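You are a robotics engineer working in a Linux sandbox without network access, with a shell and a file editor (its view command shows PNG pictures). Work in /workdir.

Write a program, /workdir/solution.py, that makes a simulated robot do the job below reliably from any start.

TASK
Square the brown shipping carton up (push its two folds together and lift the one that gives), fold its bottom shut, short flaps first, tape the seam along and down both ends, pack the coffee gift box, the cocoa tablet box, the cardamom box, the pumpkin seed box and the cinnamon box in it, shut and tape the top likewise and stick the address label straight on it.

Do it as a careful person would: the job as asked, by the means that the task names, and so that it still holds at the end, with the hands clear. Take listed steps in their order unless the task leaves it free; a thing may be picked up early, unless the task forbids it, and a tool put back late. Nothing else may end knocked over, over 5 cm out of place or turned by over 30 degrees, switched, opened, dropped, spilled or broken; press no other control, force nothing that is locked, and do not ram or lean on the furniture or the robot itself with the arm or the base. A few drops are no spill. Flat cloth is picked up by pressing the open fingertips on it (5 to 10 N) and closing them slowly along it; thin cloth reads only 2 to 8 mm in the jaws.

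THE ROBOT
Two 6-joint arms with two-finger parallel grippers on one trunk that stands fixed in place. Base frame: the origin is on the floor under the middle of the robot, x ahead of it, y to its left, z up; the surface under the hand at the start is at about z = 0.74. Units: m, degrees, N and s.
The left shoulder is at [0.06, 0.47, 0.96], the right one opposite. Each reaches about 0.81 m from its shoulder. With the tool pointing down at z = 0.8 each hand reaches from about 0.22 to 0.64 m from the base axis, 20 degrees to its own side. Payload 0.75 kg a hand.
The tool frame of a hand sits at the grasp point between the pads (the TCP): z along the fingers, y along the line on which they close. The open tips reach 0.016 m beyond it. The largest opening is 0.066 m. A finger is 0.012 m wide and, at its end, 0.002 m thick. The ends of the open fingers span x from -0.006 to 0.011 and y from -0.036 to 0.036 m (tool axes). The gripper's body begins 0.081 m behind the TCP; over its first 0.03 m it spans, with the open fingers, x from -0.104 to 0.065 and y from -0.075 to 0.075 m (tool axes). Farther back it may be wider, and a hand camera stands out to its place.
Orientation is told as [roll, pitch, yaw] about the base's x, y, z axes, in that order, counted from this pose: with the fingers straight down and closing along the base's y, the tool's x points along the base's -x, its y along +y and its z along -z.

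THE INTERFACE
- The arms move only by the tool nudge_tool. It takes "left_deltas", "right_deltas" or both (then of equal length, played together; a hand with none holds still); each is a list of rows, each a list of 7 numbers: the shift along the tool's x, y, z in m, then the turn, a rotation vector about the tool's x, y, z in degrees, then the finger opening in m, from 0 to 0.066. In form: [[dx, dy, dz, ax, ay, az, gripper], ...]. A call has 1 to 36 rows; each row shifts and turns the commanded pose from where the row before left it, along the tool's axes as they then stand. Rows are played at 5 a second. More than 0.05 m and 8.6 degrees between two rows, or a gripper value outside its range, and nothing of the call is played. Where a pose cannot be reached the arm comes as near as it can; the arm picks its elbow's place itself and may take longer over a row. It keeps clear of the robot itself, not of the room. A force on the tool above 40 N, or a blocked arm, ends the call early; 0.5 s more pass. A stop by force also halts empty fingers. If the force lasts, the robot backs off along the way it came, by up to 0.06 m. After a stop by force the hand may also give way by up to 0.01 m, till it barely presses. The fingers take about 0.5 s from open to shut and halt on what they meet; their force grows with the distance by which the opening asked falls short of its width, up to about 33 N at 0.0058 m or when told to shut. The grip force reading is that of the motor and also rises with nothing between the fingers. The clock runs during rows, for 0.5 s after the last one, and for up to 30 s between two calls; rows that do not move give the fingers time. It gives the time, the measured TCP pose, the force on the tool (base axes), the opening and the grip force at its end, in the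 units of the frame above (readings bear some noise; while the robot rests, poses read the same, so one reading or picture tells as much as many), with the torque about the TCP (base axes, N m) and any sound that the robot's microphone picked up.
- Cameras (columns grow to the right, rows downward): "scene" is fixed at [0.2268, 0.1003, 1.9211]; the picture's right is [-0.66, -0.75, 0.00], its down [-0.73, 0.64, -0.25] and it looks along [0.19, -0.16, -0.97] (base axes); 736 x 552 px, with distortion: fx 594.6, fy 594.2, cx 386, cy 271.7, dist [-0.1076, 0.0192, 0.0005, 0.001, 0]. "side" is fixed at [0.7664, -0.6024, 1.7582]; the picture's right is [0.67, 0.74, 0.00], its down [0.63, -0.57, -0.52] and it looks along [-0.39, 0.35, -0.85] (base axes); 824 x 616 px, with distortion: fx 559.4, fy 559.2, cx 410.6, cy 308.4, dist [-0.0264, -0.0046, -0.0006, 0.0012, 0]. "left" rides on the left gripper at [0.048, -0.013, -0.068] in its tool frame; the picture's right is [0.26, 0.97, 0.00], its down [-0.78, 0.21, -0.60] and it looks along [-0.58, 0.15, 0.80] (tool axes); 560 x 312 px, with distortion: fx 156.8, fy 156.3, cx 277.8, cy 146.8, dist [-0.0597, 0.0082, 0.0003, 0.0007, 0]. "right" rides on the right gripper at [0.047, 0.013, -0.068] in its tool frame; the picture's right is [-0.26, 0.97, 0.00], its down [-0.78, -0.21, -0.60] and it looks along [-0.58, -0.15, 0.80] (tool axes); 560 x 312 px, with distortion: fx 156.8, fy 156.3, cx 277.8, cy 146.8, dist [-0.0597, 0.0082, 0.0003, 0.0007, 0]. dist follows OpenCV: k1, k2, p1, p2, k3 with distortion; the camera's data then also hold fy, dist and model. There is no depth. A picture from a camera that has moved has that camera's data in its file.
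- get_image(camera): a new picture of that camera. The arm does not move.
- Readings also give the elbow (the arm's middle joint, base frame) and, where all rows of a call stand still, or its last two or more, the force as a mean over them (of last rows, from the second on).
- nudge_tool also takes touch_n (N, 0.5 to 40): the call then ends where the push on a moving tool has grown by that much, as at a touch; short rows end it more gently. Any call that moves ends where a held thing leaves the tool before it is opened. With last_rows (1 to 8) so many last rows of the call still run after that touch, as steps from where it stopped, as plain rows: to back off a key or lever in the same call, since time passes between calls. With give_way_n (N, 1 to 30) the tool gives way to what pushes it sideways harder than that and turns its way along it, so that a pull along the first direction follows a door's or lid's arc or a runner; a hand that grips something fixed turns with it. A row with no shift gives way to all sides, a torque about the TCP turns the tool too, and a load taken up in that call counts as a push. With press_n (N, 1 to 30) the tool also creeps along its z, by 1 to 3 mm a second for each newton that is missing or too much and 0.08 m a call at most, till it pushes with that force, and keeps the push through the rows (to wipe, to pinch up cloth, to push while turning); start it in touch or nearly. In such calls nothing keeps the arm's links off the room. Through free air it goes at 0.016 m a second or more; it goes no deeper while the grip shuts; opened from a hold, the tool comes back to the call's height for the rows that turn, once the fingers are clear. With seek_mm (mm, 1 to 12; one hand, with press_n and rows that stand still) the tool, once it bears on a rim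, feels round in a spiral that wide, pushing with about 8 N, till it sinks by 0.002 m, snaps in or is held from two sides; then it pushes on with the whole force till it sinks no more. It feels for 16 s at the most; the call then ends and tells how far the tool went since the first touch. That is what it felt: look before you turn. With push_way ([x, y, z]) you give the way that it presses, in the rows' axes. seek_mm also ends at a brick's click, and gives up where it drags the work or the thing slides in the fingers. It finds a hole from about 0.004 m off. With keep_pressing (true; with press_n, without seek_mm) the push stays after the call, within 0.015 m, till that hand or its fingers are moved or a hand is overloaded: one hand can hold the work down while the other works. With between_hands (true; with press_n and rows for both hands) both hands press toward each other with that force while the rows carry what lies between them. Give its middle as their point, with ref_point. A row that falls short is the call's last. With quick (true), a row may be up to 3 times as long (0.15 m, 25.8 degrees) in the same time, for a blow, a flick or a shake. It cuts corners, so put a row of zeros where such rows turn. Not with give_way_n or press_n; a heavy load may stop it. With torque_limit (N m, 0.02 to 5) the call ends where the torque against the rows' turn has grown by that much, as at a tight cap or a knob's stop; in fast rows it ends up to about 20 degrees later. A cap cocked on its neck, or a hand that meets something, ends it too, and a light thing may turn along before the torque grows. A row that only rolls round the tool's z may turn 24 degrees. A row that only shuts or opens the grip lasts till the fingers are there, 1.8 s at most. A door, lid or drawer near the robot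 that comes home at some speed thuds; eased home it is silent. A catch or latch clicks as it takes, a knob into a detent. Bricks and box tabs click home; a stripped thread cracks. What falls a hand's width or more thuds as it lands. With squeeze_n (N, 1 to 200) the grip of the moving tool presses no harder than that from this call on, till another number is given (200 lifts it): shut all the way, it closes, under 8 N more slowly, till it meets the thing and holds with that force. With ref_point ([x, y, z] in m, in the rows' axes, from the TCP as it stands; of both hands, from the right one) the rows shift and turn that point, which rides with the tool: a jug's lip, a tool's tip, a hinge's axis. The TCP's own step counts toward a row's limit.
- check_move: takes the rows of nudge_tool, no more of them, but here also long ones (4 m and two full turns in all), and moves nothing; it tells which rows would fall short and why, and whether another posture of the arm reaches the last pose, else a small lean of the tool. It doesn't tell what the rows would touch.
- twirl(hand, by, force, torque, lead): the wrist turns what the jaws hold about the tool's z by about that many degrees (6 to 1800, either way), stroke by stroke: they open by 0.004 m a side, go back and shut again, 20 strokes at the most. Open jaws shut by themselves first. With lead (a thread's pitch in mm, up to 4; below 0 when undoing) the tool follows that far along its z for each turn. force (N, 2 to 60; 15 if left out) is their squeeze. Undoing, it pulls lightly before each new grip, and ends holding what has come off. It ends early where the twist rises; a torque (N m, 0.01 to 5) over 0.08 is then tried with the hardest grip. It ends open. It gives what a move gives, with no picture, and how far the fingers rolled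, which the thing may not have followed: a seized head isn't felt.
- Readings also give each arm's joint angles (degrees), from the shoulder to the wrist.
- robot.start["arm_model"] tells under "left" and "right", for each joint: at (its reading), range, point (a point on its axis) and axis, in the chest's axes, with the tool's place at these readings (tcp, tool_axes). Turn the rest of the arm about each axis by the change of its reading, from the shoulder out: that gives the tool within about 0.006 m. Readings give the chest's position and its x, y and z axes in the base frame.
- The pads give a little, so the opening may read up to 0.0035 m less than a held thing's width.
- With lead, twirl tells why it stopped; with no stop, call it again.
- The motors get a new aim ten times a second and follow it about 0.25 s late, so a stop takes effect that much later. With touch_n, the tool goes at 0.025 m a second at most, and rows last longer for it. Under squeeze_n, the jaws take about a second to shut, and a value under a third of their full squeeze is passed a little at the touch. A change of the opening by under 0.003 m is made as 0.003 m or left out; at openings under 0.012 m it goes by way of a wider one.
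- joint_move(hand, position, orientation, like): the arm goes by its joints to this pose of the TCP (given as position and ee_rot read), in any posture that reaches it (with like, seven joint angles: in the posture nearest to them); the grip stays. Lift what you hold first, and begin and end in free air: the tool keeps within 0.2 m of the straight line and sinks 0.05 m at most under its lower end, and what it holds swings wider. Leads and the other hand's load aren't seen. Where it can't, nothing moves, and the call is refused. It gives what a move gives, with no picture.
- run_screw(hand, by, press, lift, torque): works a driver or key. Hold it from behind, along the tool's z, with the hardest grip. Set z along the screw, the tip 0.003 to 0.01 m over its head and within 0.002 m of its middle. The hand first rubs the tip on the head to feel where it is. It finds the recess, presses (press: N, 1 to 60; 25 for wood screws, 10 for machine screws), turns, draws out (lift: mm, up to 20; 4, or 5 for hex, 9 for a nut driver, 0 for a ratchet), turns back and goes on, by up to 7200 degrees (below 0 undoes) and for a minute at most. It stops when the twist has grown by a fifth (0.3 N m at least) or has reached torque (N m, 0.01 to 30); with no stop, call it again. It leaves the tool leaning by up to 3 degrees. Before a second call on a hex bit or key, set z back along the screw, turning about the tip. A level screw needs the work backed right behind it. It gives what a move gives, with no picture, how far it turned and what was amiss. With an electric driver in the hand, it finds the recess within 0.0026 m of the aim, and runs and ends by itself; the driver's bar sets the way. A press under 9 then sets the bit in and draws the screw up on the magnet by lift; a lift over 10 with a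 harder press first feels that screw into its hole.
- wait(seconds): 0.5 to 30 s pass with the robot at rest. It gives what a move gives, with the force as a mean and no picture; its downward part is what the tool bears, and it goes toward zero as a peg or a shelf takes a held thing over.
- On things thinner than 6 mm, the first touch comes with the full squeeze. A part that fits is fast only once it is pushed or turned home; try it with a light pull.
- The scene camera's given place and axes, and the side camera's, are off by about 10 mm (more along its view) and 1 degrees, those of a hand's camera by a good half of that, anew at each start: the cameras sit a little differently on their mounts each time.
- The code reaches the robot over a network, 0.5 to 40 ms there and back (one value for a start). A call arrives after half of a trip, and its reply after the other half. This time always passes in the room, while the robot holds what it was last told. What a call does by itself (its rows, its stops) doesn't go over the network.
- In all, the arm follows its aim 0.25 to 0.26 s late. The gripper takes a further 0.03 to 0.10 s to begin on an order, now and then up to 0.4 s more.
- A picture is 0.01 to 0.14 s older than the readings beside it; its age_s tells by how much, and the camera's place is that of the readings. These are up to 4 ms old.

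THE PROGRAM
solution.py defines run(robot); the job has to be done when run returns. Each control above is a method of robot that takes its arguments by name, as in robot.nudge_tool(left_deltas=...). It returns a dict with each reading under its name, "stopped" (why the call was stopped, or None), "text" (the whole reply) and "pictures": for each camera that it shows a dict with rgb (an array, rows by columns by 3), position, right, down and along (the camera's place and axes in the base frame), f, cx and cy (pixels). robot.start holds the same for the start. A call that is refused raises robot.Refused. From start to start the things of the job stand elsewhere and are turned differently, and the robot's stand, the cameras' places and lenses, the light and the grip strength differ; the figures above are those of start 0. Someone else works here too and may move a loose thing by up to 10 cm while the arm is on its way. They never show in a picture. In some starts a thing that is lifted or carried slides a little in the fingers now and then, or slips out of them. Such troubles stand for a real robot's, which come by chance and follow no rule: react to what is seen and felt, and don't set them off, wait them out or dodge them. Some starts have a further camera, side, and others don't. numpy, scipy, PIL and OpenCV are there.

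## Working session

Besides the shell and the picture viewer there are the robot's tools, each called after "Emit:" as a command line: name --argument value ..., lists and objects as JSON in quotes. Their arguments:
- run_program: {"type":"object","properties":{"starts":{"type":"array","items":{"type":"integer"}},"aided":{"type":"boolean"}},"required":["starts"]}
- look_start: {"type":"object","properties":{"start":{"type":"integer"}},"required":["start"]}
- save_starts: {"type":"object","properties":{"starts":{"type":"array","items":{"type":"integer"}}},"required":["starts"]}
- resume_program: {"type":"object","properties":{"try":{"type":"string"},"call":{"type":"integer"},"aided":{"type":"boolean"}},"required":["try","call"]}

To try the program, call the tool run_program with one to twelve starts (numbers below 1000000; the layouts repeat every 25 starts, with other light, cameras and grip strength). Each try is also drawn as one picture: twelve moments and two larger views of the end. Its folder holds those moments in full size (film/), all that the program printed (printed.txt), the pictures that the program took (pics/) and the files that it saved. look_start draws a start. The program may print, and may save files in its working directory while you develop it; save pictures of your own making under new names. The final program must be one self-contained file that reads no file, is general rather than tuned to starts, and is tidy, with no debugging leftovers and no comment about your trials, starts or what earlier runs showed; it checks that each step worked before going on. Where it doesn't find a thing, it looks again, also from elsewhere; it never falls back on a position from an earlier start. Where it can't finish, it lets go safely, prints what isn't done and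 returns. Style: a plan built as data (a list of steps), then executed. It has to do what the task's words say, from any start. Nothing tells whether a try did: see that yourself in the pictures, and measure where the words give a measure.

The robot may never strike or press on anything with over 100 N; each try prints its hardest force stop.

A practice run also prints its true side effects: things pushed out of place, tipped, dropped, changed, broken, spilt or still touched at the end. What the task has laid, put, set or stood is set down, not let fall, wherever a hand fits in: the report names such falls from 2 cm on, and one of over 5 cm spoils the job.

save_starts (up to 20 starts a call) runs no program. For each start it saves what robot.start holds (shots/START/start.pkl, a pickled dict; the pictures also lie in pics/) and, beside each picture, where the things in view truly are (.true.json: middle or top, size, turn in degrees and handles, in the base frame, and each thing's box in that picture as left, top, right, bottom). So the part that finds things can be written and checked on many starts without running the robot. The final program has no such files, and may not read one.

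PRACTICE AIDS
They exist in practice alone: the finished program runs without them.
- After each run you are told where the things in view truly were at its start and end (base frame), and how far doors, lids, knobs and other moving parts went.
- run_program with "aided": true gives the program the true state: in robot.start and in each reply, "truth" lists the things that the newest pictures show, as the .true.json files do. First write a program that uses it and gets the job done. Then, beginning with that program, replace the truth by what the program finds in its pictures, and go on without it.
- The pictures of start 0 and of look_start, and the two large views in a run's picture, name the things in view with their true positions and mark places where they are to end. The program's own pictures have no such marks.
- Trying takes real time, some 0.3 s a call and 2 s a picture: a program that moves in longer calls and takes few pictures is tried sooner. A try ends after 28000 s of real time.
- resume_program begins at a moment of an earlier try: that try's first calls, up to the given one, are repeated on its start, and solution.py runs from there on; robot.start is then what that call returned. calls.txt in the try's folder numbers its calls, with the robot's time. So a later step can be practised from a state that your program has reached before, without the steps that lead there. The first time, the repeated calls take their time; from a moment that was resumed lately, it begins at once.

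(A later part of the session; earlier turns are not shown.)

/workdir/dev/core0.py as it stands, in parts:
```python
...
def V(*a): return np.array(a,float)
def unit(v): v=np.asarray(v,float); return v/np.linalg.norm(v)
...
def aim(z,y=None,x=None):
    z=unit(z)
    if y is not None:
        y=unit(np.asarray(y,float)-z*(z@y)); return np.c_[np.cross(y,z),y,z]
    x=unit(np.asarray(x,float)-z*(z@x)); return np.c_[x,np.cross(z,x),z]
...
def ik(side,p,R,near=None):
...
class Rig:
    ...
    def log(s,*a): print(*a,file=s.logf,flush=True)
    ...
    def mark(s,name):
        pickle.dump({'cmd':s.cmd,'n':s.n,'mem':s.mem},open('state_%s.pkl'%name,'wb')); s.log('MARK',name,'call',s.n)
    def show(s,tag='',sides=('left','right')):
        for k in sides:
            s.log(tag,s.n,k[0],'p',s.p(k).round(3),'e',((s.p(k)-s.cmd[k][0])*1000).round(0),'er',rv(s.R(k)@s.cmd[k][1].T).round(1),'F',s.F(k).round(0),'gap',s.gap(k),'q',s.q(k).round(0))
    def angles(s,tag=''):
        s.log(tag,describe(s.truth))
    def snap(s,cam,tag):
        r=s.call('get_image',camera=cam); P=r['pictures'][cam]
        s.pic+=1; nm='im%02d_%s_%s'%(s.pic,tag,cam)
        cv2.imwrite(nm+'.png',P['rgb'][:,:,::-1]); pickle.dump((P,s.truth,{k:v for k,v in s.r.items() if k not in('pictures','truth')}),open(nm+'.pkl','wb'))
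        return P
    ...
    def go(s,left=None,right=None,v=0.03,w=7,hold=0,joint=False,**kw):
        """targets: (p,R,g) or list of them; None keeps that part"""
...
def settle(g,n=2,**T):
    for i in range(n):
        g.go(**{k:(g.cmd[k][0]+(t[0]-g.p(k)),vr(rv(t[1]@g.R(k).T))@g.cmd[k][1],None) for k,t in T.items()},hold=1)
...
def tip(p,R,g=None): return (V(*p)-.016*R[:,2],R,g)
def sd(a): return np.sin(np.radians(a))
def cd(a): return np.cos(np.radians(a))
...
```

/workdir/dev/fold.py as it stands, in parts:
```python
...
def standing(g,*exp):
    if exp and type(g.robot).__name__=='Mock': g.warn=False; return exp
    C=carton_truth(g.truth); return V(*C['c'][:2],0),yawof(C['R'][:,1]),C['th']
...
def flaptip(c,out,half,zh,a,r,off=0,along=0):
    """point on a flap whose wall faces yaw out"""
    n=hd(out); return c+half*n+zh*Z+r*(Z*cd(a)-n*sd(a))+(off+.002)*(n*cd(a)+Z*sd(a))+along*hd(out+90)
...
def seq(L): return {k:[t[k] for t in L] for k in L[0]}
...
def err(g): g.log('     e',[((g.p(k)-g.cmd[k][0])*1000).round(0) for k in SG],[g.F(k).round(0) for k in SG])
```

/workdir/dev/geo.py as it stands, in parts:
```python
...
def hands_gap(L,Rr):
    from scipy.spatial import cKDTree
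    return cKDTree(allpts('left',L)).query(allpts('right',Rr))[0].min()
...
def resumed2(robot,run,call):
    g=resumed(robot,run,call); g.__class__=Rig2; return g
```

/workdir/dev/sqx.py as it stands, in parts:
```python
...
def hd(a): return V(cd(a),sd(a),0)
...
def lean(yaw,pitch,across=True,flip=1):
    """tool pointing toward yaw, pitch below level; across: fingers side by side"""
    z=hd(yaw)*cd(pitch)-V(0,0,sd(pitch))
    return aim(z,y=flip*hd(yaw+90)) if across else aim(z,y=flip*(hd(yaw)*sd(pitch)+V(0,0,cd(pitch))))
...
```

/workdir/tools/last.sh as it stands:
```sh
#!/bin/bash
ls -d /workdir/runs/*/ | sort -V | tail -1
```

```bash
cd /workdir; cat >> dev/fold.py <<'EOF'
def longpinch(c,psi,z,gap,s=.05,tilt=30):
    T={}
    for k,sg in(('left',1),('right',-1)):
        e=sg*hd(psi); t=tilt if k=='left' else 10
        T[k]=(c+sg*.085*hd(psi-90)+s*e+z*Z,aim(-Z*cd(t)-e*sd(t),x=-e),gap)
    return T
def longs2(c,psi,zh,a,r,off=0,dz=0):
    T={}; o=np.interp(a,[0,45,90],[28,22,12])
    p=flaptip(c,psi-90,.085,zh,a,r,off+.002)+dz*Z; z=unit(-Z-np.tan(np.radians(38))*hd(psi)-np.tan(np.radians(o))*hd(psi-90))
    T['left']=tip(p,aim(z,y=hd(psi-90)),0)
    p=flaptip(c,psi+90,.085,zh,a,r,off+.004)+dz*Z
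    T['right']=tip(p,lean(psi-90,90-o-8),0)
    return T
EOF
cat > solution.py <<'EOF'
import sys; sys.path.insert(0,'/workdir/dev')
from fold import *
def run(robot):
    g=resumed2(robot,'040_start0',108); g.snap('side','a'); g.angles('s')
    c,psi,th=standing(g)
    T=longpinch(c,psi,.99,.04,.07); U={k:(t[0]-.07*t[1][:,2],t[1],.04) for k,t in T.items()}
    g.log('DRY',[ik(k,*t[:2]).round(0) for k,t in U.items()])
    g.go(**U,joint=True,hold=1); settle(g,1,**U); g.go(**T,v=.01,hold=1); g.go(**longpinch(c,psi,.99,0,.07),hold=3); g.show()
    c1=V(.425,-.05,0)
    g.go(**seq([longpinch(c+(c1-c)*u,psi+(140-psi)*u,1.005,0,.07) for u in(0,.25,.5,.75,1)]),v=.012,w=5,hold=1)
    g.go(**longpinch(c1,140,.982,0,.07),v=.005,hold=1); T=longpinch(c1,140,.982,.03,.07); g.go(**T,hold=2); g.angles('turned')
    g.go(**{k:(t[0]-.08*t[1][:,2],None) for k,t in T.items()}); g.mark('turned')
    c,psi,th=standing(g,c1,140,90); L=lambda *x:longs2(c,psi,.927,*x)
    T=L(0,.065,.03,.06); g.log('DRY',[ik(k,*t[:2]).round(0) for k,t in T.items()])
    g.go(**T,joint=True); T=L(0,.065,.015); g.go(**T,hold=1); settle(g,1,**T); g.mark('pre')
    for a in (0,15,30,45,60,75,90,100):
        g.go(**L(a,.062),v=.006,hold=1); g.angles('L%d'%a); err(g)
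        if a in(30,100): g.snap('side','a%d'%a)
        if np.linalg.norm(g.p('left')-g.cmd['left'][0])>.035: break
    g.mark('long'); g.log('DRY gap',hands_gap(g.cmd['left'],g.cmd['right']))
EOF
python3 tools/dry.py | grep -v 'finger-[fb]b'
```

```text
DRY [array([ 33.,  31.,  52.,  24.,  79., 126.]), array([ 51.,  14.,  73.,   7.,  86., 137.])]
[(10, 'run'), (126, 'go')] RuntimeError('unreach left [0.4381 0.0641 1.005 ] [ 46.8877  19.8086  78.6196   0.5273  51.5756 178.9568]')
```

```bash
cd /workdir; ls; cat solution.py; cat dev/fold.py
```

```text
dev
pics
runs
shots
solution.py
start0
tmp
tools
import sys; sys.path.insert(0,'/workdir/dev')
from fold import *
def run(robot):
    g=resumed2(robot,'040_start0',108); g.snap('side','a'); g.angles('s')
    c,psi,th=standing(g)
    T=longpinch(c,psi,.99,.04,.07); U={k:(t[0]-.07*t[1][:,2],t[1],.04) for k,t in T.items()}
    g.log('DRY',[ik(k,*t[:2]).round(0) for k,t in U.items()])
    g.go(**U,joint=True,hold=1); settle(g,1,**U); g.go(**T,v=.01,hold=1); g.go(**longpinch(c,psi,.99,0,.07),hold=3); g.show()
    c1=V(.425,-.05,0)
    g.go(**seq([longpinch(c+(c1-c)*u,psi+(140-psi)*u,1.005,0,.07) for u in(0,.25,.5,.75,1)]),v=.012,w=5,hold=1)
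    g.go(**longpinch(c1,140,.982,0,.07),v=.005,hold=1); T=longpinch(c1,140,.982,.03,.07); g.go(**T,hold=2); g.angles('turned')
    g.go(**{k:(t[0]-.08*t[1][:,2],None) for k,t in T.items()}); g.mark('turned')
    c,psi,th=standing(g,c1,140,90); L=lambda *x:longs2(c,psi,.927,*x)
    T=L(0,.065,.03,.06); g.log('DRY',[ik(k,*t[:2]).round(0) for k,t in T.items()])
    g.go(**T,joint=True); T=L(0,.065,.015); g.go(**T,hold=1); settle(g,1,**T); g.mark('pre')
    for a in (0,15,30,45,60,75,90,100):
        g.go(**L(a,.062),v=.006,hold=1); g.angles('L%d'%a); err(g)
        if a in(30,100): g.snap('side','a%d'%a)
        if np.linalg.norm(g.p('left')-g.cmd['left'][0])>.035: break
    g.mark('long'); g.log('DRY gap',hands_gap(g.cmd['left'],g.cmd['right']))
from sqx import *
from geo import *
Z=V(0,0,1)
def standing(g,*exp):
    if exp and type(g.robot).__name__=='Mock': g.warn=False; return exp
    C=carton_truth(g.truth); return V(*C['c'][:2],0),yawof(C['R'][:,1]),C['th']
def shortpinch(c,psi,th,side,z,gap,tilt,s=0,flip=1):
    """pinch of a short flap of the carton standing on its top flaps; tilt: wrist toward the front wall"""
    d=hd(psi-180+th); p=c+(.12 if side=='left' else -.12)*hd(psi)+s*d+z*Z
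    return (p,aim(-Z*cd(tilt)+d*sd(tilt),x=flip*d),gap)
def flaptip(c,out,half,zh,a,r,off=0,along=0):
    """point on a flap whose wall faces yaw out"""
    n=hd(out); return c+half*n+zh*Z+r*(Z*cd(a)-n*sd(a))+(off+.002)*(n*cd(a)+Z*sd(a))+along*hd(out+90)
def toward(side,p,deg):
    """tool z leaning so that the wrist goes toward the shoulder"""
    u=SH[side]-p; u[2]=0; return -Z*cd(deg)-unit(u)*sd(deg)
def comfy(side,ptip,x,maxr=.575,z0=None):
    for deg in range(0,60,2):
        z=toward(side,ptip,deg) if z0 is None else unit(z0+toward(side,ptip,deg)+Z)
        if np.linalg.norm(ptip-.2157*z-SH[side])<maxr: break
    return aim(z,x=x)
def shortpush(c,psi,zh,a,r,off=0,dz=0,gap=.066,al=0):
    T={}
    for k,out in(('left',psi),('right',psi+180)):
        p=flaptip(c,out,.12,zh,a,r,off+.005*cd(min(a,90)),al)+dz*Z
        T[k]=tip(p,comfy(k,p,-hd(out)),gap)
    return T
def longpush(c,psi,zh,a,r,off=0,dz=0,along=(0,0)):
    T={}
    for k,out,al in(('left',psi-90,along[0]),('right',psi+90,along[1])):
        p=flaptip(c,out,.085,zh,a,r,off+.005*cd(min(a,90)))+dz*Z+al*hd(psi)
        T[k]=tip(p,comfy(k,p,-hd(out)),0)
    return T
def seq(L): return {k:[t[k] for t in L] for k in L[0]}
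def push(c,out,half,zh,a,r,pitch,off=0,dz=0,gap=.066,al=0):
    p=flaptip(c,out,half,zh,a,r,off+.005*abs(sd(pitch-a)),al)+dz*Z
    return tip(p,lean(out+180,pitch),gap)
def straddle(c,psi,th,zh,a,r,off=0,dz=0,gap=.03,pitch=70):
    f=c-.085*hd(psi-180+th); T={}
    for k,out in(('left',psi),('right',psi+180)):
        T[k]=push(f,out,.12,zh,a,r,pitch,off,dz,gap)
    return T
def deep(c,psi,zh,a,r,off=0,dz=0,pitch=82,sides=('left','right')):
    T={}
    for k,out in(('left',psi),('right',psi+180)):
        p=flaptip(c,out,.12,zh,a,r,off+.005*abs(sd(pitch-a)))+dz*Z
        if k in sides: T[k]=tip(p,lean(out+180,pitch,flip=-1),0)
    return T
def longs(c,psi,zh,a,r,off=0,dz=0,pitch=42):
    T={}
    for k,out,yw in(('left',psi-90,psi+180),('right',psi+90,psi)):
        p=flaptip(c,out,.085,zh,a,r,off+np.interp(a,[0,30,90],[.012,.003,.004]))+dz*Z
        T[k]=tip(p,lean(yw,pitch),0)
    return T
def err(g): g.log('     e',[((g.p(k)-g.cmd[k][0])*1000).round(0) for k in SG],[g.F(k).round(0) for k in SG])
def longpinch(c,psi,z,gap,s=.05,tilt=30):
    T={}
    for k,sg in(('left',1),('right',-1)):
        e=sg*hd(psi); t=tilt if k=='left' else 10
        T[k]=(c+sg*.085*hd(psi-90)+s*e+z*Z,aim(-Z*cd(t)-e*sd(t),x=-e),gap)
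    return T
def longs2(c,psi,zh,a,r,off=0,dz=0):
    T={}; o=np.interp(a,[0,45,90],[28,22,12])
    p=flaptip(c,psi-90,.085,zh,a,r,off+.002)+dz*Z; z=unit(-Z-np.tan(np.radians(38))*hd(psi)-np.tan(np.radians(o))*hd(psi-90))
    T['left']=tip(p,aim(z,y=hd(psi-90)),0)
    p=flaptip(c,psi+90,.085,zh,a,r,off+.004)+dz*Z
    T['right']=tip(p,lean(psi-90,90-o-8),0)
    return T
```

```bash
cd /workdir; cat dev/core0.py; cat dev/truth.py; cat dev/geo.py
```

```text
"""exploration helpers"""
import numpy as np, cv2, pickle, os, json, re
from scipy.spatial.transform import Rotation as Rot
from truth import *
np.set_printoptions(precision=4,suppress=True,linewidth=200)
def V(*a): return np.array(a,float)
def unit(v): v=np.asarray(v,float); return v/np.linalg.norm(v)
def Rx(a): return Rot.from_euler('x',a,degrees=True).as_matrix()
def Ry(a): return Rot.from_euler('y',a,degrees=True).as_matrix()
def Rz(a): return Rot.from_euler('z',a,degrees=True).as_matrix()
DOWN=np.diag([-1.,1,-1])
def rpy2R(r): return Rot.from_euler('xyz',r,degrees=True).as_matrix()@DOWN
def R2rpy(R): return Rot.from_matrix(R@DOWN.T).as_euler('xyz',degrees=True)
def rv(R): return Rot.from_matrix(R).as_rotvec(degrees=True)
def vr(v): return Rot.from_rotvec(v,degrees=True).as_matrix()
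def aim(z,y=None,x=None):
    z=unit(z)
    if y is not None:
        y=unit(np.asarray(y,float)-z*(z@y)); return np.c_[np.cross(y,z),y,z]
    x=unit(np.asarray(x,float)-z*(z@x)); return np.c_[x,np.cross(z,x),z]
SG={'left':-1,'right':1}
SH={'left':V(.06,.47,.96),'right':V(.06,-.47,.96)}
LO=V(-175,-104,2,-175,-105,-175); HI=V(175,70,178,175,126,175)
def fk(side,q):
    s=SG[side]; A=Rz(s*q[0]); F=A@Ry(q[1]+q[2]); R=F@Rz(s*q[3])@Ry(q[4])@Rz(s*q[5])
    e=SH[side]+A@Ry(q[1])@V(.06,0,.3); w=e+.3*F[:,2]
    return w+.1997*R[:,2],R
def wrap(a): return (a+180)%360-180
def ik(side,p,R,near=None):
    s=SG[side]; w=p-.1997*R[:,2]-SH[side]
    h=np.degrees(np.arctan2(w[1],w[0])); r=np.hypot(w[0],w[1]); d=np.linalg.norm(w)
    a=np.hypot(.06,.3); c=(d*d-a*a-.09)/(2*a*.3)
    if abs(c)>1: return None
    e=np.degrees(np.arccos(c)); u=np.degrees(np.arctan2(r,w[2])-np.arctan2(.3*np.sin(np.radians(e)),a+.3*c))
    q2=u-11.31; q3=e+11.31
    M=(Rz(h)@Ry(q2+q3)).T@R
    b=np.degrees(np.arccos(np.clip(M[2,2],-1,1))); q4=np.degrees(np.arctan2(M[1,2],M[0,2])); q6=np.degrees(np.arctan2(M[2,1],-M[2,0]))
    S=[V(s*h,q2,q3,s*q4,b,s*q6),V(s*h,q2,q3,wrap(s*q4+180),-b,wrap(s*q6+180))]
    if near is None: near=V(0,0,0,0,90,0)
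    return min(S,key=lambda q:np.abs(q-near)[3:].sum())
def ok(q,m=2): return q is not None and (q>LO+m).all() and (q<HI-m).all()
class Rig:
    def __init__(s,robot,state=None):
        s.robot=robot; s.n=0; s.pic=0; s.logf=open('log.txt','a'); s.r=None; s.truth={}
        s.take(robot.start)
        if state: s.cmd=state['cmd']; s.n=state['n']; s.mem=state.get('mem',{})
        else:
            s.cmd={k:[s.p(k),s.R(k),0.066] for k in SG}; s.mem={}
    def take(s,r):
        if 'left_position' in r: s.r=r
        if 'truth' in r:
            s.truth={t['name'].replace('brown shipping ',''):t for t in r['truth']}
    def log(s,*a): print(*a,file=s.logf,flush=True)
    def p(s,k): return V(*s.r[k+'_position'])
    def R(s,k): return rpy2R(s.r[k+'_ee_rot'])
    def q(s,k): return np.delete(V(*s.r[k+'_joint angles']),2)
    def F(s,k): return V(*s.r[k+'_contact_force'])
    def gap(s,k): return s.r[k+'_finger_gap']
    def call(s,name,**kw):
        s.n+=1
        r=getattr(s.robot,name)(**kw); s.take(r)
        if r.get('stopped'): s.log('STOP',s.n,r['stopped'])
        for l in r['text'].split('\n'):
            if 'sound' in l or 'heard' in l: s.log('SND',s.n,l)
            if 'out of reach' in l: s.log('REACH',s.n,l[:200])
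        return r
    def mark(s,name):
        pickle.dump({'cmd':s.cmd,'n':s.n,'mem':s.mem},open('state_%s.pkl'%name,'wb')); s.log('MARK',name,'call',s.n)
    def show(s,tag='',sides=('left','right')):
        for k in sides:
            s.log(tag,s.n,k[0],'p',s.p(k).round(3),'e',((s.p(k)-s.cmd[k][0])*1000).round(0),'er',rv(s.R(k)@s.cmd[k][1].T).round(1),'F',s.F(k).round(0),'gap',s.gap(k),'q',s.q(k).round(0))
    def angles(s,tag=''):
        s.log(tag,describe(s.truth))
    def snap(s,cam,tag):
        r=s.call('get_image',camera=cam); P=r['pictures'][cam]
        s.pic+=1; nm='im%02d_%s_%s'%(s.pic,tag,cam)
        cv2.imwrite(nm+'.png',P['rgb'][:,:,::-1]); pickle.dump((P,s.truth,{k:v for k,v in s.r.items() if k not in('pictures','truth')}),open(nm+'.pkl','wb'))
        return P
    def rows(s,k,path):
        out=[]; p,R,g=s.cmd[k]
        for P,Q,G in path:
            out.append([*(R.T@(P-p)),*rv(R.T@Q),float(np.clip(G,0,0.066))]); p,R=P,Q
        return [[float(x) for x in r] for r in out]
    def play(s,paths,**kw):
        n=len(next(iter(paths.values()))); i=0
        while i<n:
            a={k+'_deltas':s.rows(k,v[i:i+36]) for k,v in paths.items()}
            r=s.call('nudge_tool',**a,**kw)
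            for k,v in paths.items(): s.cmd[k]=list(v[i:i+36][-1])
            j=i+36
            if r['stopped']:
                m=re.search(r'row (\d+)',r['stopped']); j=i+(int(m.group(1)) if m else 36)
                for k in paths: s.cmd[k]=[s.p(k),s.R(k),paths[k][min(j,n)-1][2]]
            with open('data.pkl','ab') as f: pickle.dump(({k:list(v) for k,v in s.cmd.items()},{'n':s.n,**{k:v for k,v in r.items() if k not in('pictures',)}}),f)
            if r['stopped']:
                if 'left the tool' not in r['stopped']: return r
                j=max(j-1,i+1) if n>1 else j
                mid={k:((s.cmd[k][0]+v[min(j,n-1)][0])/2,s.cmd[k][1]@vr(rv(s.cmd[k][1].T@v[min(j,n-1)][1])/2),v[min(j,n-1)][2]) for k,v in paths.items()}
                paths={k:[mid[k]]+v[min(j,n-1):] for k,v in paths.items()}; n=len(next(iter(paths.values()))); j=0
            i=j
        return r
    def go(s,left=None,right=None,v=0.03,w=7,hold=0,joint=False,**kw):
        """targets: (p,R,g) or list of them; None keeps that part"""
        T={k:(t if isinstance(t,list) else [t]) for k,t in(('left',left),('right',right)) if t is not None}
        paths={k:[] for k in T}; cur={k:list(s.cmd[k]) for k in T}; qq={k:s.q(k) for k in T}
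        for j in range(max(len(t) for t in T.values())):
            seg={}
            for k,t in T.items():
                a=cur[k]; b=list(t[min(j,len(t)-1)])+[None]*3
                b=[a[i] if b[i] is None else b[i] for i in range(3)]; seg[k]=(a,b); cur[k]=b
            n=max(max(int(np.ceil(np.linalg.norm(b[0]-a[0])/v)),int(np.ceil(np.linalg.norm(rv(a[1].T@b[1]))/w)),1) for a,b in seg.values())
            if joint:
                Q={}
                for k,(a,b) in seg.items():
                    qa=ik(k,a[0],a[1],qq[k]); qb=ik(k,b[0],b[1]); 
                    if not ok(qb): raise RuntimeError('unreach %s %s %s'%(k,b[0],qb))
                    Q[k]=(qa,qb); qq[k]=qb
                    P=[fk(k,qa+(qb-qa)*u) for u in np.linspace(0,1,21)]
                    n=max(n,int(20*max(max(np.linalg.norm(x[0]-y[0])/v,np.linalg.norm(rv(x[1].T@y[1]))/w) for x,y in zip(P,P[1:])))+1)
            for k,(a,b) in seg.items():
                for u in np.arange(1,n+1)/n:
                    if joint: paths[k].append((*fk(k,Q[k][0]+(Q[k][1]-Q[k][0])*u),b[2]))
                    else:
                        paths[k].append((a[0]+(b[0]-a[0])*u,a[1]@vr(rv(a[1].T@b[1])*u),b[2]))
                        q=ik(k,*paths[k][-1][:2],qq[k])
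                        if not ok(q,0): raise RuntimeError('unreach %s %s %s'%(k,paths[k][-1][0],q))
                        qq[k]=q
        for k in paths: paths[k]+=[paths[k][-1]]*hold
        return s.play(paths,**kw)
def settle(g,n=2,**T):
    for i in range(n):
        g.go(**{k:(g.cmd[k][0]+(t[0]-g.p(k)),vr(rv(t[1]@g.R(k).T))@g.cmd[k][1],None) for k,t in T.items()},hold=1)
def project(P,X):
    X=np.atleast_2d(X); M=np.array([P['right'],P['down'],P['along']]); c=(X-P['position'])@M.T
    x,y=c[:,0]/c[:,2],c[:,1]/c[:,2]; k1,k2,p1,p2,k3=P['dist']; r2=x*x+y*y; f=1+k1*r2+k2*r2*r2+k3*r2**3
    return np.c_[P['f']*(x*f+2*p1*x*y+p2*(r2+2*x*x))+P['cx'],P['fy']*(y*f+p1*(r2+2*y*y)+2*p2*x*y)+P['cy']]
def rays(P,uv):
    K=np.array([[P['f'],0,P['cx']],[0,P['fy'],P['cy']],[0,0,1]])
    n=cv2.undistortPointsIter(np.asarray(uv,float).reshape(-1,1,2),K,np.asarray(P['dist'],float),None,None,(3,50,1e-9)).reshape(-1,2)
    return np.c_[n,np.ones(len(n))]@np.array([P['right'],P['down'],P['along']])
def onz(P,uv,z):
    d=rays(P,uv); return P['position']+d*((z-P['position'][2])/d[:,2])[:,None]
def campose(side,c,target,up=(0,0,1),roll=0):
    """tool pose that puts the hand camera at c looking at target"""
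    s=SG[side]; C=np.c_[unit([-.26*s,.97,0]),unit([-.78,-.21*s,-.6]),unit([-.58,-.15*s,.8])]
    u,_,vt=np.linalg.svd(C); C=u@vt
    a=unit(V(*target)-V(*c)); d=unit(V(*up)-a*(a@V(*up))); W=np.c_[np.cross(d,a),d,a]@Rz(roll)
    R=W@C.T; return V(*c)-R@V(.047,.013*s,-.068),R
def tip(p,R,g=None): return (V(*p)-.016*R[:,2],R,g)
def sd(a): return np.sin(np.radians(a))
def cd(a): return np.cos(np.radians(a))
def load(f):
    o=[]; f=open(f,'rb')
    try:
        while 1: o.append(pickle.load(f))
    except EOFError: return o
def resumed(robot,run,call):
    D=load('/workdir/runs/%s/data.pkl'%run)
    if type(robot).__name__=='Mock': robot.dry(run,call,D)
    t=robot.start['time_s']
    cmd,r=[d for d in D if d[1]['time_s']<=t+.05][-1]
    g=Rig(robot,dict(cmd=cmd,n=call))
    if r['stopped']:
        for k in SG: g.cmd[k]=[V(*r[k+'_position']),rpy2R(r[k+'_ee_rot']),cmd[k][2]]
    with open('data.pkl','ab') as f: pickle.dump((g.cmd,r),f)
    return g
"""development only: the carton's full pose from the aided truth"""
import numpy as np
from scipy.spatial.transform import Rotation as Rot
from scipy.optimize import least_squares
def carton_truth(T):
    T={k.replace('brown shipping ',''):v for k,v in T.items()}
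    th=None
    for n in('right wall','left wall','back wall'):
        if 'carton '+n in T: th=T['carton '+n]['now']; th=180-th if n=='back wall' else th; break
    def model(th):
        t=np.radians(th); d=np.array([0,-np.cos(t),np.sin(t)]); nr=np.array([0,-np.sin(t),-np.cos(t)]); z0=.0015; h=.0018
        A=np.array([0,-.12,z0]); B=np.array([0,.12,z0]); C=A+.17*d; D=B+.17*d; X=np.array([1.,0,0]); Y=np.array([0,1.,0])
        W={'front':(np.zeros(3),.051,Y),'back':((C+D)/2+[0,0,h],.051,-Y),'right':(A+.085*d+h*nr,.047,-d),'left':(B+.085*d-h*nr,.047,d)}
        P=[];Q=[]
        def add(a,b): P.append(a);Q.append(b)
        def addv(a,b): VP.append(a);VQ.append(b)
        VP=[];VQ=[]
        if 'carton' in T: add(np.zeros(3),T['carton']['centre'])
        if 'carton inside' in T: add(np.array([-.045,0,.0865]),T['carton inside']['top'])
        for n,(c,x,ax) in W.items():
            t=T.get('carton %s wall'%n)
            if t: add(c,t['centre']); add({'right':A,'back':C,'left':D}[n],t['pivot']); addv(-X,t['axis'])
            for e,s in(('bottom',-1),('top',1)):
                t=T.get('carton %s %s flap'%(n,e))
                if t: add(c+s*x*X,t['pivot']); addv(-s*ax,t['axis'])
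        return map(np.array,(P,Q,VP,VQ))
    def fit(th):
        P,Q,VP,VQ=model(th)
        if len(P)<2 or len(VP)<1: return None
        R=Rot.align_vectors(np.r_[Q-Q.mean(0),VQ*.1],np.r_[P-P.mean(0),VP*.1])[0].as_matrix(); t=Q.mean(0)-R@P.mean(0)
        return np.abs(P@R.T+t-Q).mean()+.1*np.abs(VP@R.T-VQ).mean(),R,t,th
    F=[f for f in map(fit,[th] if th is not None else np.arange(2,178,1.)) if f]
    if not F: return None
    e,R,t,th=min(F,key=lambda f:f[0])
    fl={''.join(w[0] for w in n.split()[1:3]):v['now'] for n,v in T.items() if n.endswith('flap')}
    c=t+R@np.array([0,-.085*np.cos(np.radians(th)),.0015+.085*np.sin(np.radians(th))])
    return dict(R=R,t=t,c=c,th=th,fl=fl,err=e)
def describe(T):
    C=carton_truth(T); s=''
    if C:
        R=C['R']; s='th=%.1f c=%s top=%s long=%s '%(C['th'],C['c'].round(3),R[:,0].round(2),R[:,1].round(2))+' '.join('%s=%.0f'%(k,v) for k,v in sorted(C['fl'].items(),key=lambda kv:kv[0][::-1]) if abs(v)>.5 or C['th']>20)
    return s
def gun_truth(T):
    t=T.get('red tape gun')
    if not t: return None
    c=np.array(t['centre']); h=np.array(t['handles'][0]); return dict(c=c,h=h,d=(c-h)/np.linalg.norm(c-h),tilt=t['tilt'],yaw=t['yaw'],z=t['foot_top_z'])
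"""clearance checks for designing poses"""
from core0 import *
def boxpts(x0,x1,y0,y1,z0,z1,h=.012):
    a=[np.linspace(u,v,max(2,int((v-u)/h)+2)) for u,v in((x0,x1),(y0,y1),(z0,z1))]
    G=np.stack(np.meshgrid(*a,indexing='ij'),-1); m=np.ones(G.shape[:3],bool); m[1:-1,1:-1,1:-1]=0; return G[m]
def hand_parts(side,g):
    s=SG[side]; F=[]
    for z in np.arange(.016,-.082,-.008):
        w=min(.029,.006+(.016-z)*.33); o=min(.027,.002+(.016-z)*.4)
        F+=[(x,k*(g/2+y),z) for x in(-w,0,w) for y in(0,o) for k in(-1,1)]
    F=np.array(F)
    return dict(tip=F[F[:,2]>-.012],finger=F[F[:,2]<=-.012],rail=boxpts(-.025,.025,-.075,.075,-.107,-.081),motor=boxpts(-.045,.03,-.027,.027,-.225,-.1),
      d405=boxpts(-.113,-.04,-.023,.023,-.145,-.098),cam=boxpts(.03,.065,min(0,.03*s),max(0,.03*s),-.1,-.075))
def arm_pts(side,q):
    s=SG[side]; A=Rz(s*q[0]); F=A@Ry(q[1]+q[2]); e=SH[side]+A@Ry(q[1])@V(.06,0,.3); w=e+.3*F[:,2]
    return np.r_[np.linspace(SH[side],e,16),np.linspace(e,w,20)]
def panels(R,t,th,fl={}):
    """name -> (centre, axes(3x3 cols), half sizes)"""
    d=V(0,-cd(th),sd(th)); X=V(1,0,0); Y=V(0,1,0); A=V(0,-.12,.0015); B=V(0,.12,.0015); P={}
    for n,c,e,h,hh in(('f',V(0,0,.0015),Y,.12,.051),('b',V(0,0,.0015)+.17*d,-Y,.12,.051),('r',A+.085*d,-d,.085,.047),('l',B+.085*d,d,.085,.047)):
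        nin=np.cross(X,e); P[n]=(t+R@c,R@np.c_[X,e,nin],V(hh,h,.002))
        for m,s in(('b',-1),('t',1)):
            a=fl.get(n+m,0); u=s*X*cd(a)+nin*sd(a)
            P[n+m]=(t+R@(c+s*hh*X+.0425*u),R@np.c_[u,e,np.cross(u,e)],V(.0425,h-.002,.002))
    return P
def boxdist(X,b):
    d=np.abs((X-b[0])@b[1])-b[2]; return np.linalg.norm(np.maximum(d,0),axis=1)+np.minimum(d.max(1),0)
FIX={'table':(V(.65,0,.70),np.eye(3),V(.43,1,.04)),'plate':(V(-.1,0,.80),np.eye(3),V(.27,.7,.03))}
def clear(side,pose,B,lim=.012,skip=('tip',),q=None):
    p,R,g=pose; out=[]; B={**B,**FIX}
    parts={n:p+X@R.T for n,X in hand_parts(side,.066 if g is None else g).items() if n not in skip}
    q=ik(side,p,R,q)
    if q is None: return ['UNREACH']
    if not ok(q): out.append('LIMIT%s'%q.round(0))
    for n,X in parts.items():
        for m,b in B.items():
            d=boxdist(X,b).min()
            if d<lim: out.append('%s-%s:%.0f'%(n,m,d*1000))
    X=arm_pts(side,q)[8:]
    for m,b in B.items():
        d=boxdist(X,b).min()-.03
        if d<lim: out.append('arm-%s:%.0f'%(m,d*1000))
    return out
def allpts(side,pose):
    p,R,g=pose; return np.vstack([p+X@R.T for X in hand_parts(side,.066 if g is None else g).values()])
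def hands_gap(L,Rr):
    from scipy.spatial import cKDTree
    return cKDTree(allpts('left',L)).query(allpts('right',Rr))[0].min()
def reach(side,pose): return np.linalg.norm(pose[0]-.1997*pose[1][:,2]-SH[side])
def world(g):
    B={}; C=carton_truth(g.truth)
    if C: g.mem['C']=C
    C=g.mem.get('C')
    if C: B=panels(C['R'],C['t'],C['th'],C['fl'])
    for n,t in g.truth.items():
        if n.endswith('box') or n.endswith('feeder'): B[n[:4]]=(V(*t['centre']),Rz(t['yaw']),V(*t['size'])/2)
    return B
class Rig2(Rig):
    warn=True
    def play(s,paths,**kw):
        if s.warn:
            B=world(s)
            for k,v in paths.items():
                W={}
                for i in range(0,len(v),2):
                    for c in clear(k,v[i],B,.004,q=s.q(k)):
                        a,_,b=c.partition(':'); 
                        if a not in W or (b and int(b)<W[a][0]): W[a]=(int(b or 0),i)
                if W: s.log('   warn',s.n+1,k[0],' '.join('%s:%d@%d'%(a,*b) for a,b in W.items())[:200])
        return Rig.play(s,paths,**kw)
def resumed2(robot,run,call):
    g=resumed(robot,run,call); g.__class__=Rig2; return g
```

```bash
cd /workdir; cat dev/sqx.py; cat dev/gunx.py; cat tools/dry.py; cat tools/log.sh
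```

```text
from core0 import *
def frame(g):
    C=carton_truth(g.truth); c=C['t'].copy(); c[2]=0; return c,Rz(np.degrees(np.arctan2(C['R'][1,0],C['R'][0,0])))
def pop(g):
    c,M=frame(g)
    RL=M@aim([0,-sd(15),-cd(15)],x=[0,1,0]); RR=lambda l:M@aim([0,sd(l),-cd(l)],x=[0,-1,0]); op=.04
    L=lambda d,z,x=0:tip(c+M@V(x,.12+d,z),RL,op); R=lambda d,z,x=0:tip(c+M@V(x,-.29-d,z),RR(0),op)
    g.go(left=L(.02,.80),right=R(.015,.82),joint=True)
    g.go(left=L(.02,.76),right=R(.012,.76)); g.go(left=L(.02,.738),right=R(.012,.738),hold=1,v=.004)
    g.go(left=L(-.014,.737,-.012),right=R(-.022,.742,-.005),v=.004,hold=3); g.angles('push'); g.show()
    for z in (.012,.024,.036,.048):
        g.go(right=R(-.022-z*.4,.742+z,-.005),v=.004,hold=2); g.angles('  z %.3f F %.0f'%(g.p('right')[2],g.F('right')[1]))
    if carton_truth(g.truth)['th']<4: return False
    g.go(left=L(0,.737,-.004),right=R(-.02,.80),v=.004); g.angles('relax')
    def arc(a,r,l=0,dz=0): return tip(c+M@V(0,-.12-.17*cd(a)+r,.745+.17*sd(a)+dz),RR(l),op)
    for a,r,l,dz in((25,.012,0,0),(45,.005,0,-.003),(55,0,10,-.008)):
        g.go(right=arc(a,r,l,dz),v=.005,hold=1); g.angles('  a%d F %.0f %.0f'%(a,g.F('left')[1],g.F('right')[1]))
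    g.mark('pop'); return True
def pinch(R,t,th,side,tau=30,s=.09,back=0,g=.05,x=-.112):
    d=V(0,-cd(th),sd(th)); p=V(x,.12 if side=='left' else -.12,.0015)+s*d
    z=V(cd(tau),0,0)-sd(tau)*d; Q=aim(z,x=-d)
    return (t+R@(p-back*z),R@Q,g)
def backgrip(th,psi=45,pitch=10,back=0,g=.04,x=-.114,y=None,flip=1):
    """tool pose in the carton frame for pinching the back bottom flap"""
    p=V(x,-.085*cd(th) if y is None else y,.0033+.17*sd(th)); z=V(cd(psi)*cd(pitch),sd(psi)*cd(pitch),-sd(pitch))
    Q=aim(z,x=flip*V(sd(psi),-cd(psi),0)); return p-back*z,Q,g
def inw(R,t,P): return (t+R@P[0],R@P[1],P[2])
def corners(C,h=0):
    R,t,th=C['R'],C['t'],C['th']; d=V(0,-cd(th),sd(th)); A=V(h,-.12,.0015); B=V(h,.12,.0015)
    return dict(A=t+R@A,B=t+R@B,C=t+R@(A+.17*d),D=t+R@(B+.17*d))
def hd(a): return V(cd(a),sd(a),0)
def yawof(v): return np.degrees(np.arctan2(v[1],v[0]))
def lean(yaw,pitch,across=True,flip=1):
    """tool pointing toward yaw, pitch below level; across: fingers side by side"""
    z=hd(yaw)*cd(pitch)-V(0,0,sd(pitch))
    return aim(z,y=flip*hd(yaw+90)) if across else aim(z,y=flip*(hd(yaw)*sd(pitch)+V(0,0,cd(pitch))))
def diag(th): return np.sqrt(.24**2+.17**2+2*.24*.17*cd(th))
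from core0 import *
GX=.045
def gun(g,tag):
    t=gun_truth(g.truth)
    if t:
        R=g.R('right'); d=R.T@t['d']; h=R.T@(t['h']-g.p('right'))
        g.log(tag,g.n,'tilt',t['tilt'],'beta %.1f'%np.degrees(np.arctan2(d[2],-d[0])),'inpl %.1f'%np.degrees(np.arcsin(d[1])),'h',(h*1000).round(0),'gap',g.gap('right'),'F',g.F('right').round(0),'rol',roller(g).round(3),'e',((g.p('right')-g.cmd['right'][0])*1000).round(0))
ROL=V(.230-GX,-.028,0)
def roller(g): return g.p('right')+g.R('right')@DOWN@ROL
def gpose(rol,tyaw,al,dg=None):
    """tool pose with the roller centre at rol, travel yaw, elevation"""
    G=Rz(tyaw+180)@Rx(90)@Rz(-al)
    return (V(*rol)-G@ROL,G@DOWN,dg)
def pickgun(g,al=40):
    t=g.truth['red tape gun']; M=Rz(t['yaw']); h=V(*t['handles'][0]); R=M@DOWN
    p=h+M@V(GX,0,0)
    T=(V(p[0],p[1],.82),R,.05); g.go(right=T,hold=1); settle(g,2,right=T)
    g.go(right=(g.cmd['right'][0]+V(0,0,-.05),None),v=.01,hold=1); T=(V(p[0],p[1],.767),R); settle(g,2,right=T)
    g.go(right=(None,None,0),hold=4); gun(g,'shut')
    p0=g.p('right'); c=h+M@V(.235,-.035,-.029); w=rv(M@Rx(90)@Rz(-al)@M.T)
    P=lambda u,dz:(c+vr(w*u)@(p0-c)+V(0,0,dz),vr(w*u)@R,0)
    for u,dz in((.15,.008),(.3,.01),(.45,.012),(.6,.012),(.7,.015),(.8,.04),(1,.1)):
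        g.go(right=P(u,dz),v=.012,w=4,hold=1); gun(g,'roll%.2f'%u)
"""kinematic dry run of solution.py (world frozen): catches reach errors"""
import sys,os,runpy,pickle,glob,shutil; sys.path.insert(0,'/workdir/dev')
from core0 import *
class Mock:
    class Refused(Exception): pass
    def __init__(s): s.load(pickle.load(open('/workdir/shots/%s/start.pkl'%(sys.argv[1] if len(sys.argv)>1 else 0),'rb'))); s.start['truth']=json.load(open('/workdir/shots/%s/pics/000_side.true.json'%(sys.argv[1] if len(sys.argv)>1 else 0)))['things']
    def load(s,r,cmd=None):
        s.start=s.r=dict(r); s.c={k:[V(*r[k+'_position']),rpy2R(r[k+'_ee_rot'])] if cmd is None else list(cmd[k][:2]) for k in SG}
    def dry(s,run,call,D):
        c=[d for d in D if d[1].get('n',0)<=call and 'truth' in d[1]]
        if c: s.load(c[-1][1],c[-1][0])
        else:
            P,T,r=pickle.load(open(os.environ['IM'],'rb')); r['truth']=list(T.values()); s.load(r,[d for d in D if d[1]['time_s']<=r['time_s']+.05][-1][0])
    def out(s,**k):
        r=dict(s.r,stopped=None,text='',**k)
        for k in SG:
            q=ik(k,*s.c[k],np.delete(V(*s.r[k+'_joint angles']),2))
            r[k+'_position']=list(s.c[k][0]); r[k+'_ee_rot']=list(R2rpy(s.c[k][1]))
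            if q is not None: r[k+'_joint angles']=list(np.insert(q,2,0))
        s.r=r; return r
    def nudge_tool(s,**kw):
        for k in SG:
            for d in kw.get(k+'_deltas',[]):
                assert np.linalg.norm(d[:3])<=.05 and np.linalg.norm(d[3:6])<=8.6,d
                p,R=s.c[k]; s.c[k]=[p+R@V(*d[:3]),R@vr(d[3:6])]; s.out()
        return s.out()
    def joint_move(s,hand,position,orientation,like=None):
        s.c[hand]=[V(*position),rpy2R(orientation)]
        if like is not None: s.r[hand+'_joint angles']=like
        return s.out()
    def get_image(s,camera): return s.out(pictures={camera:{'rgb':np.zeros((4,4,3),np.uint8)}})
    def wait(s,seconds): return s.out()
shutil.rmtree('/workdir/tmp/dry',ignore_errors=True); os.makedirs('/workdir/tmp/dry'); os.chdir('/workdir/tmp/dry')
try: runpy.run_path('/workdir/solution.py')['run'](Mock()); print('dry ok')
except Exception as e:
    import traceback; print([ (f.lineno,f.name) for f in traceback.extract_tb(e.__traceback__)[1:]],repr(e))
os.system("grep -E 'warn|DRY' log.txt | cut -c1-160 | head -%s"%os.environ.get('N',12))
#!/bin/bash
d=$(/workdir/tools/last.sh); cat $d/log.txt | grep -v "${1:-warn}" | sed 's/array//g; s/top=\[ *-\?0\. *-\?0\. *-\?1\.\]//; s/  */ /g; s/(the readings.*//; s/[()]//g; s/\. / /g; s/\.\]/]/g' | cut -c1-${W:-140}
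```

```bash
cd /workdir; sed -i 's/aim(-Z\*cd(t)-e\*sd(t),x=-e),gap)/aim(-Z*cd(t)-e*sd(t),x=e),gap)/' dev/fold.py; python tools/dry.py
```

```text
DRY [array([ 33.,  31.,  52.,  24.,  79., -54.]), array([ 51.,  14.,  73.,   7.,  86., -43.])]
   warn 113 l finger-bb:1@0
   warn 113 r finger-fb:0@0
   warn 114 l finger-bb:1@0
   warn 114 r finger-fb:0@0
DRY [array([ 36.,  28.,  60.,  30.,  59., -20.]), array([ 48.,  -9., 107.,   1.,  47.,  -2.])]
DRY gap 0.0020319223479186082
dry ok
```

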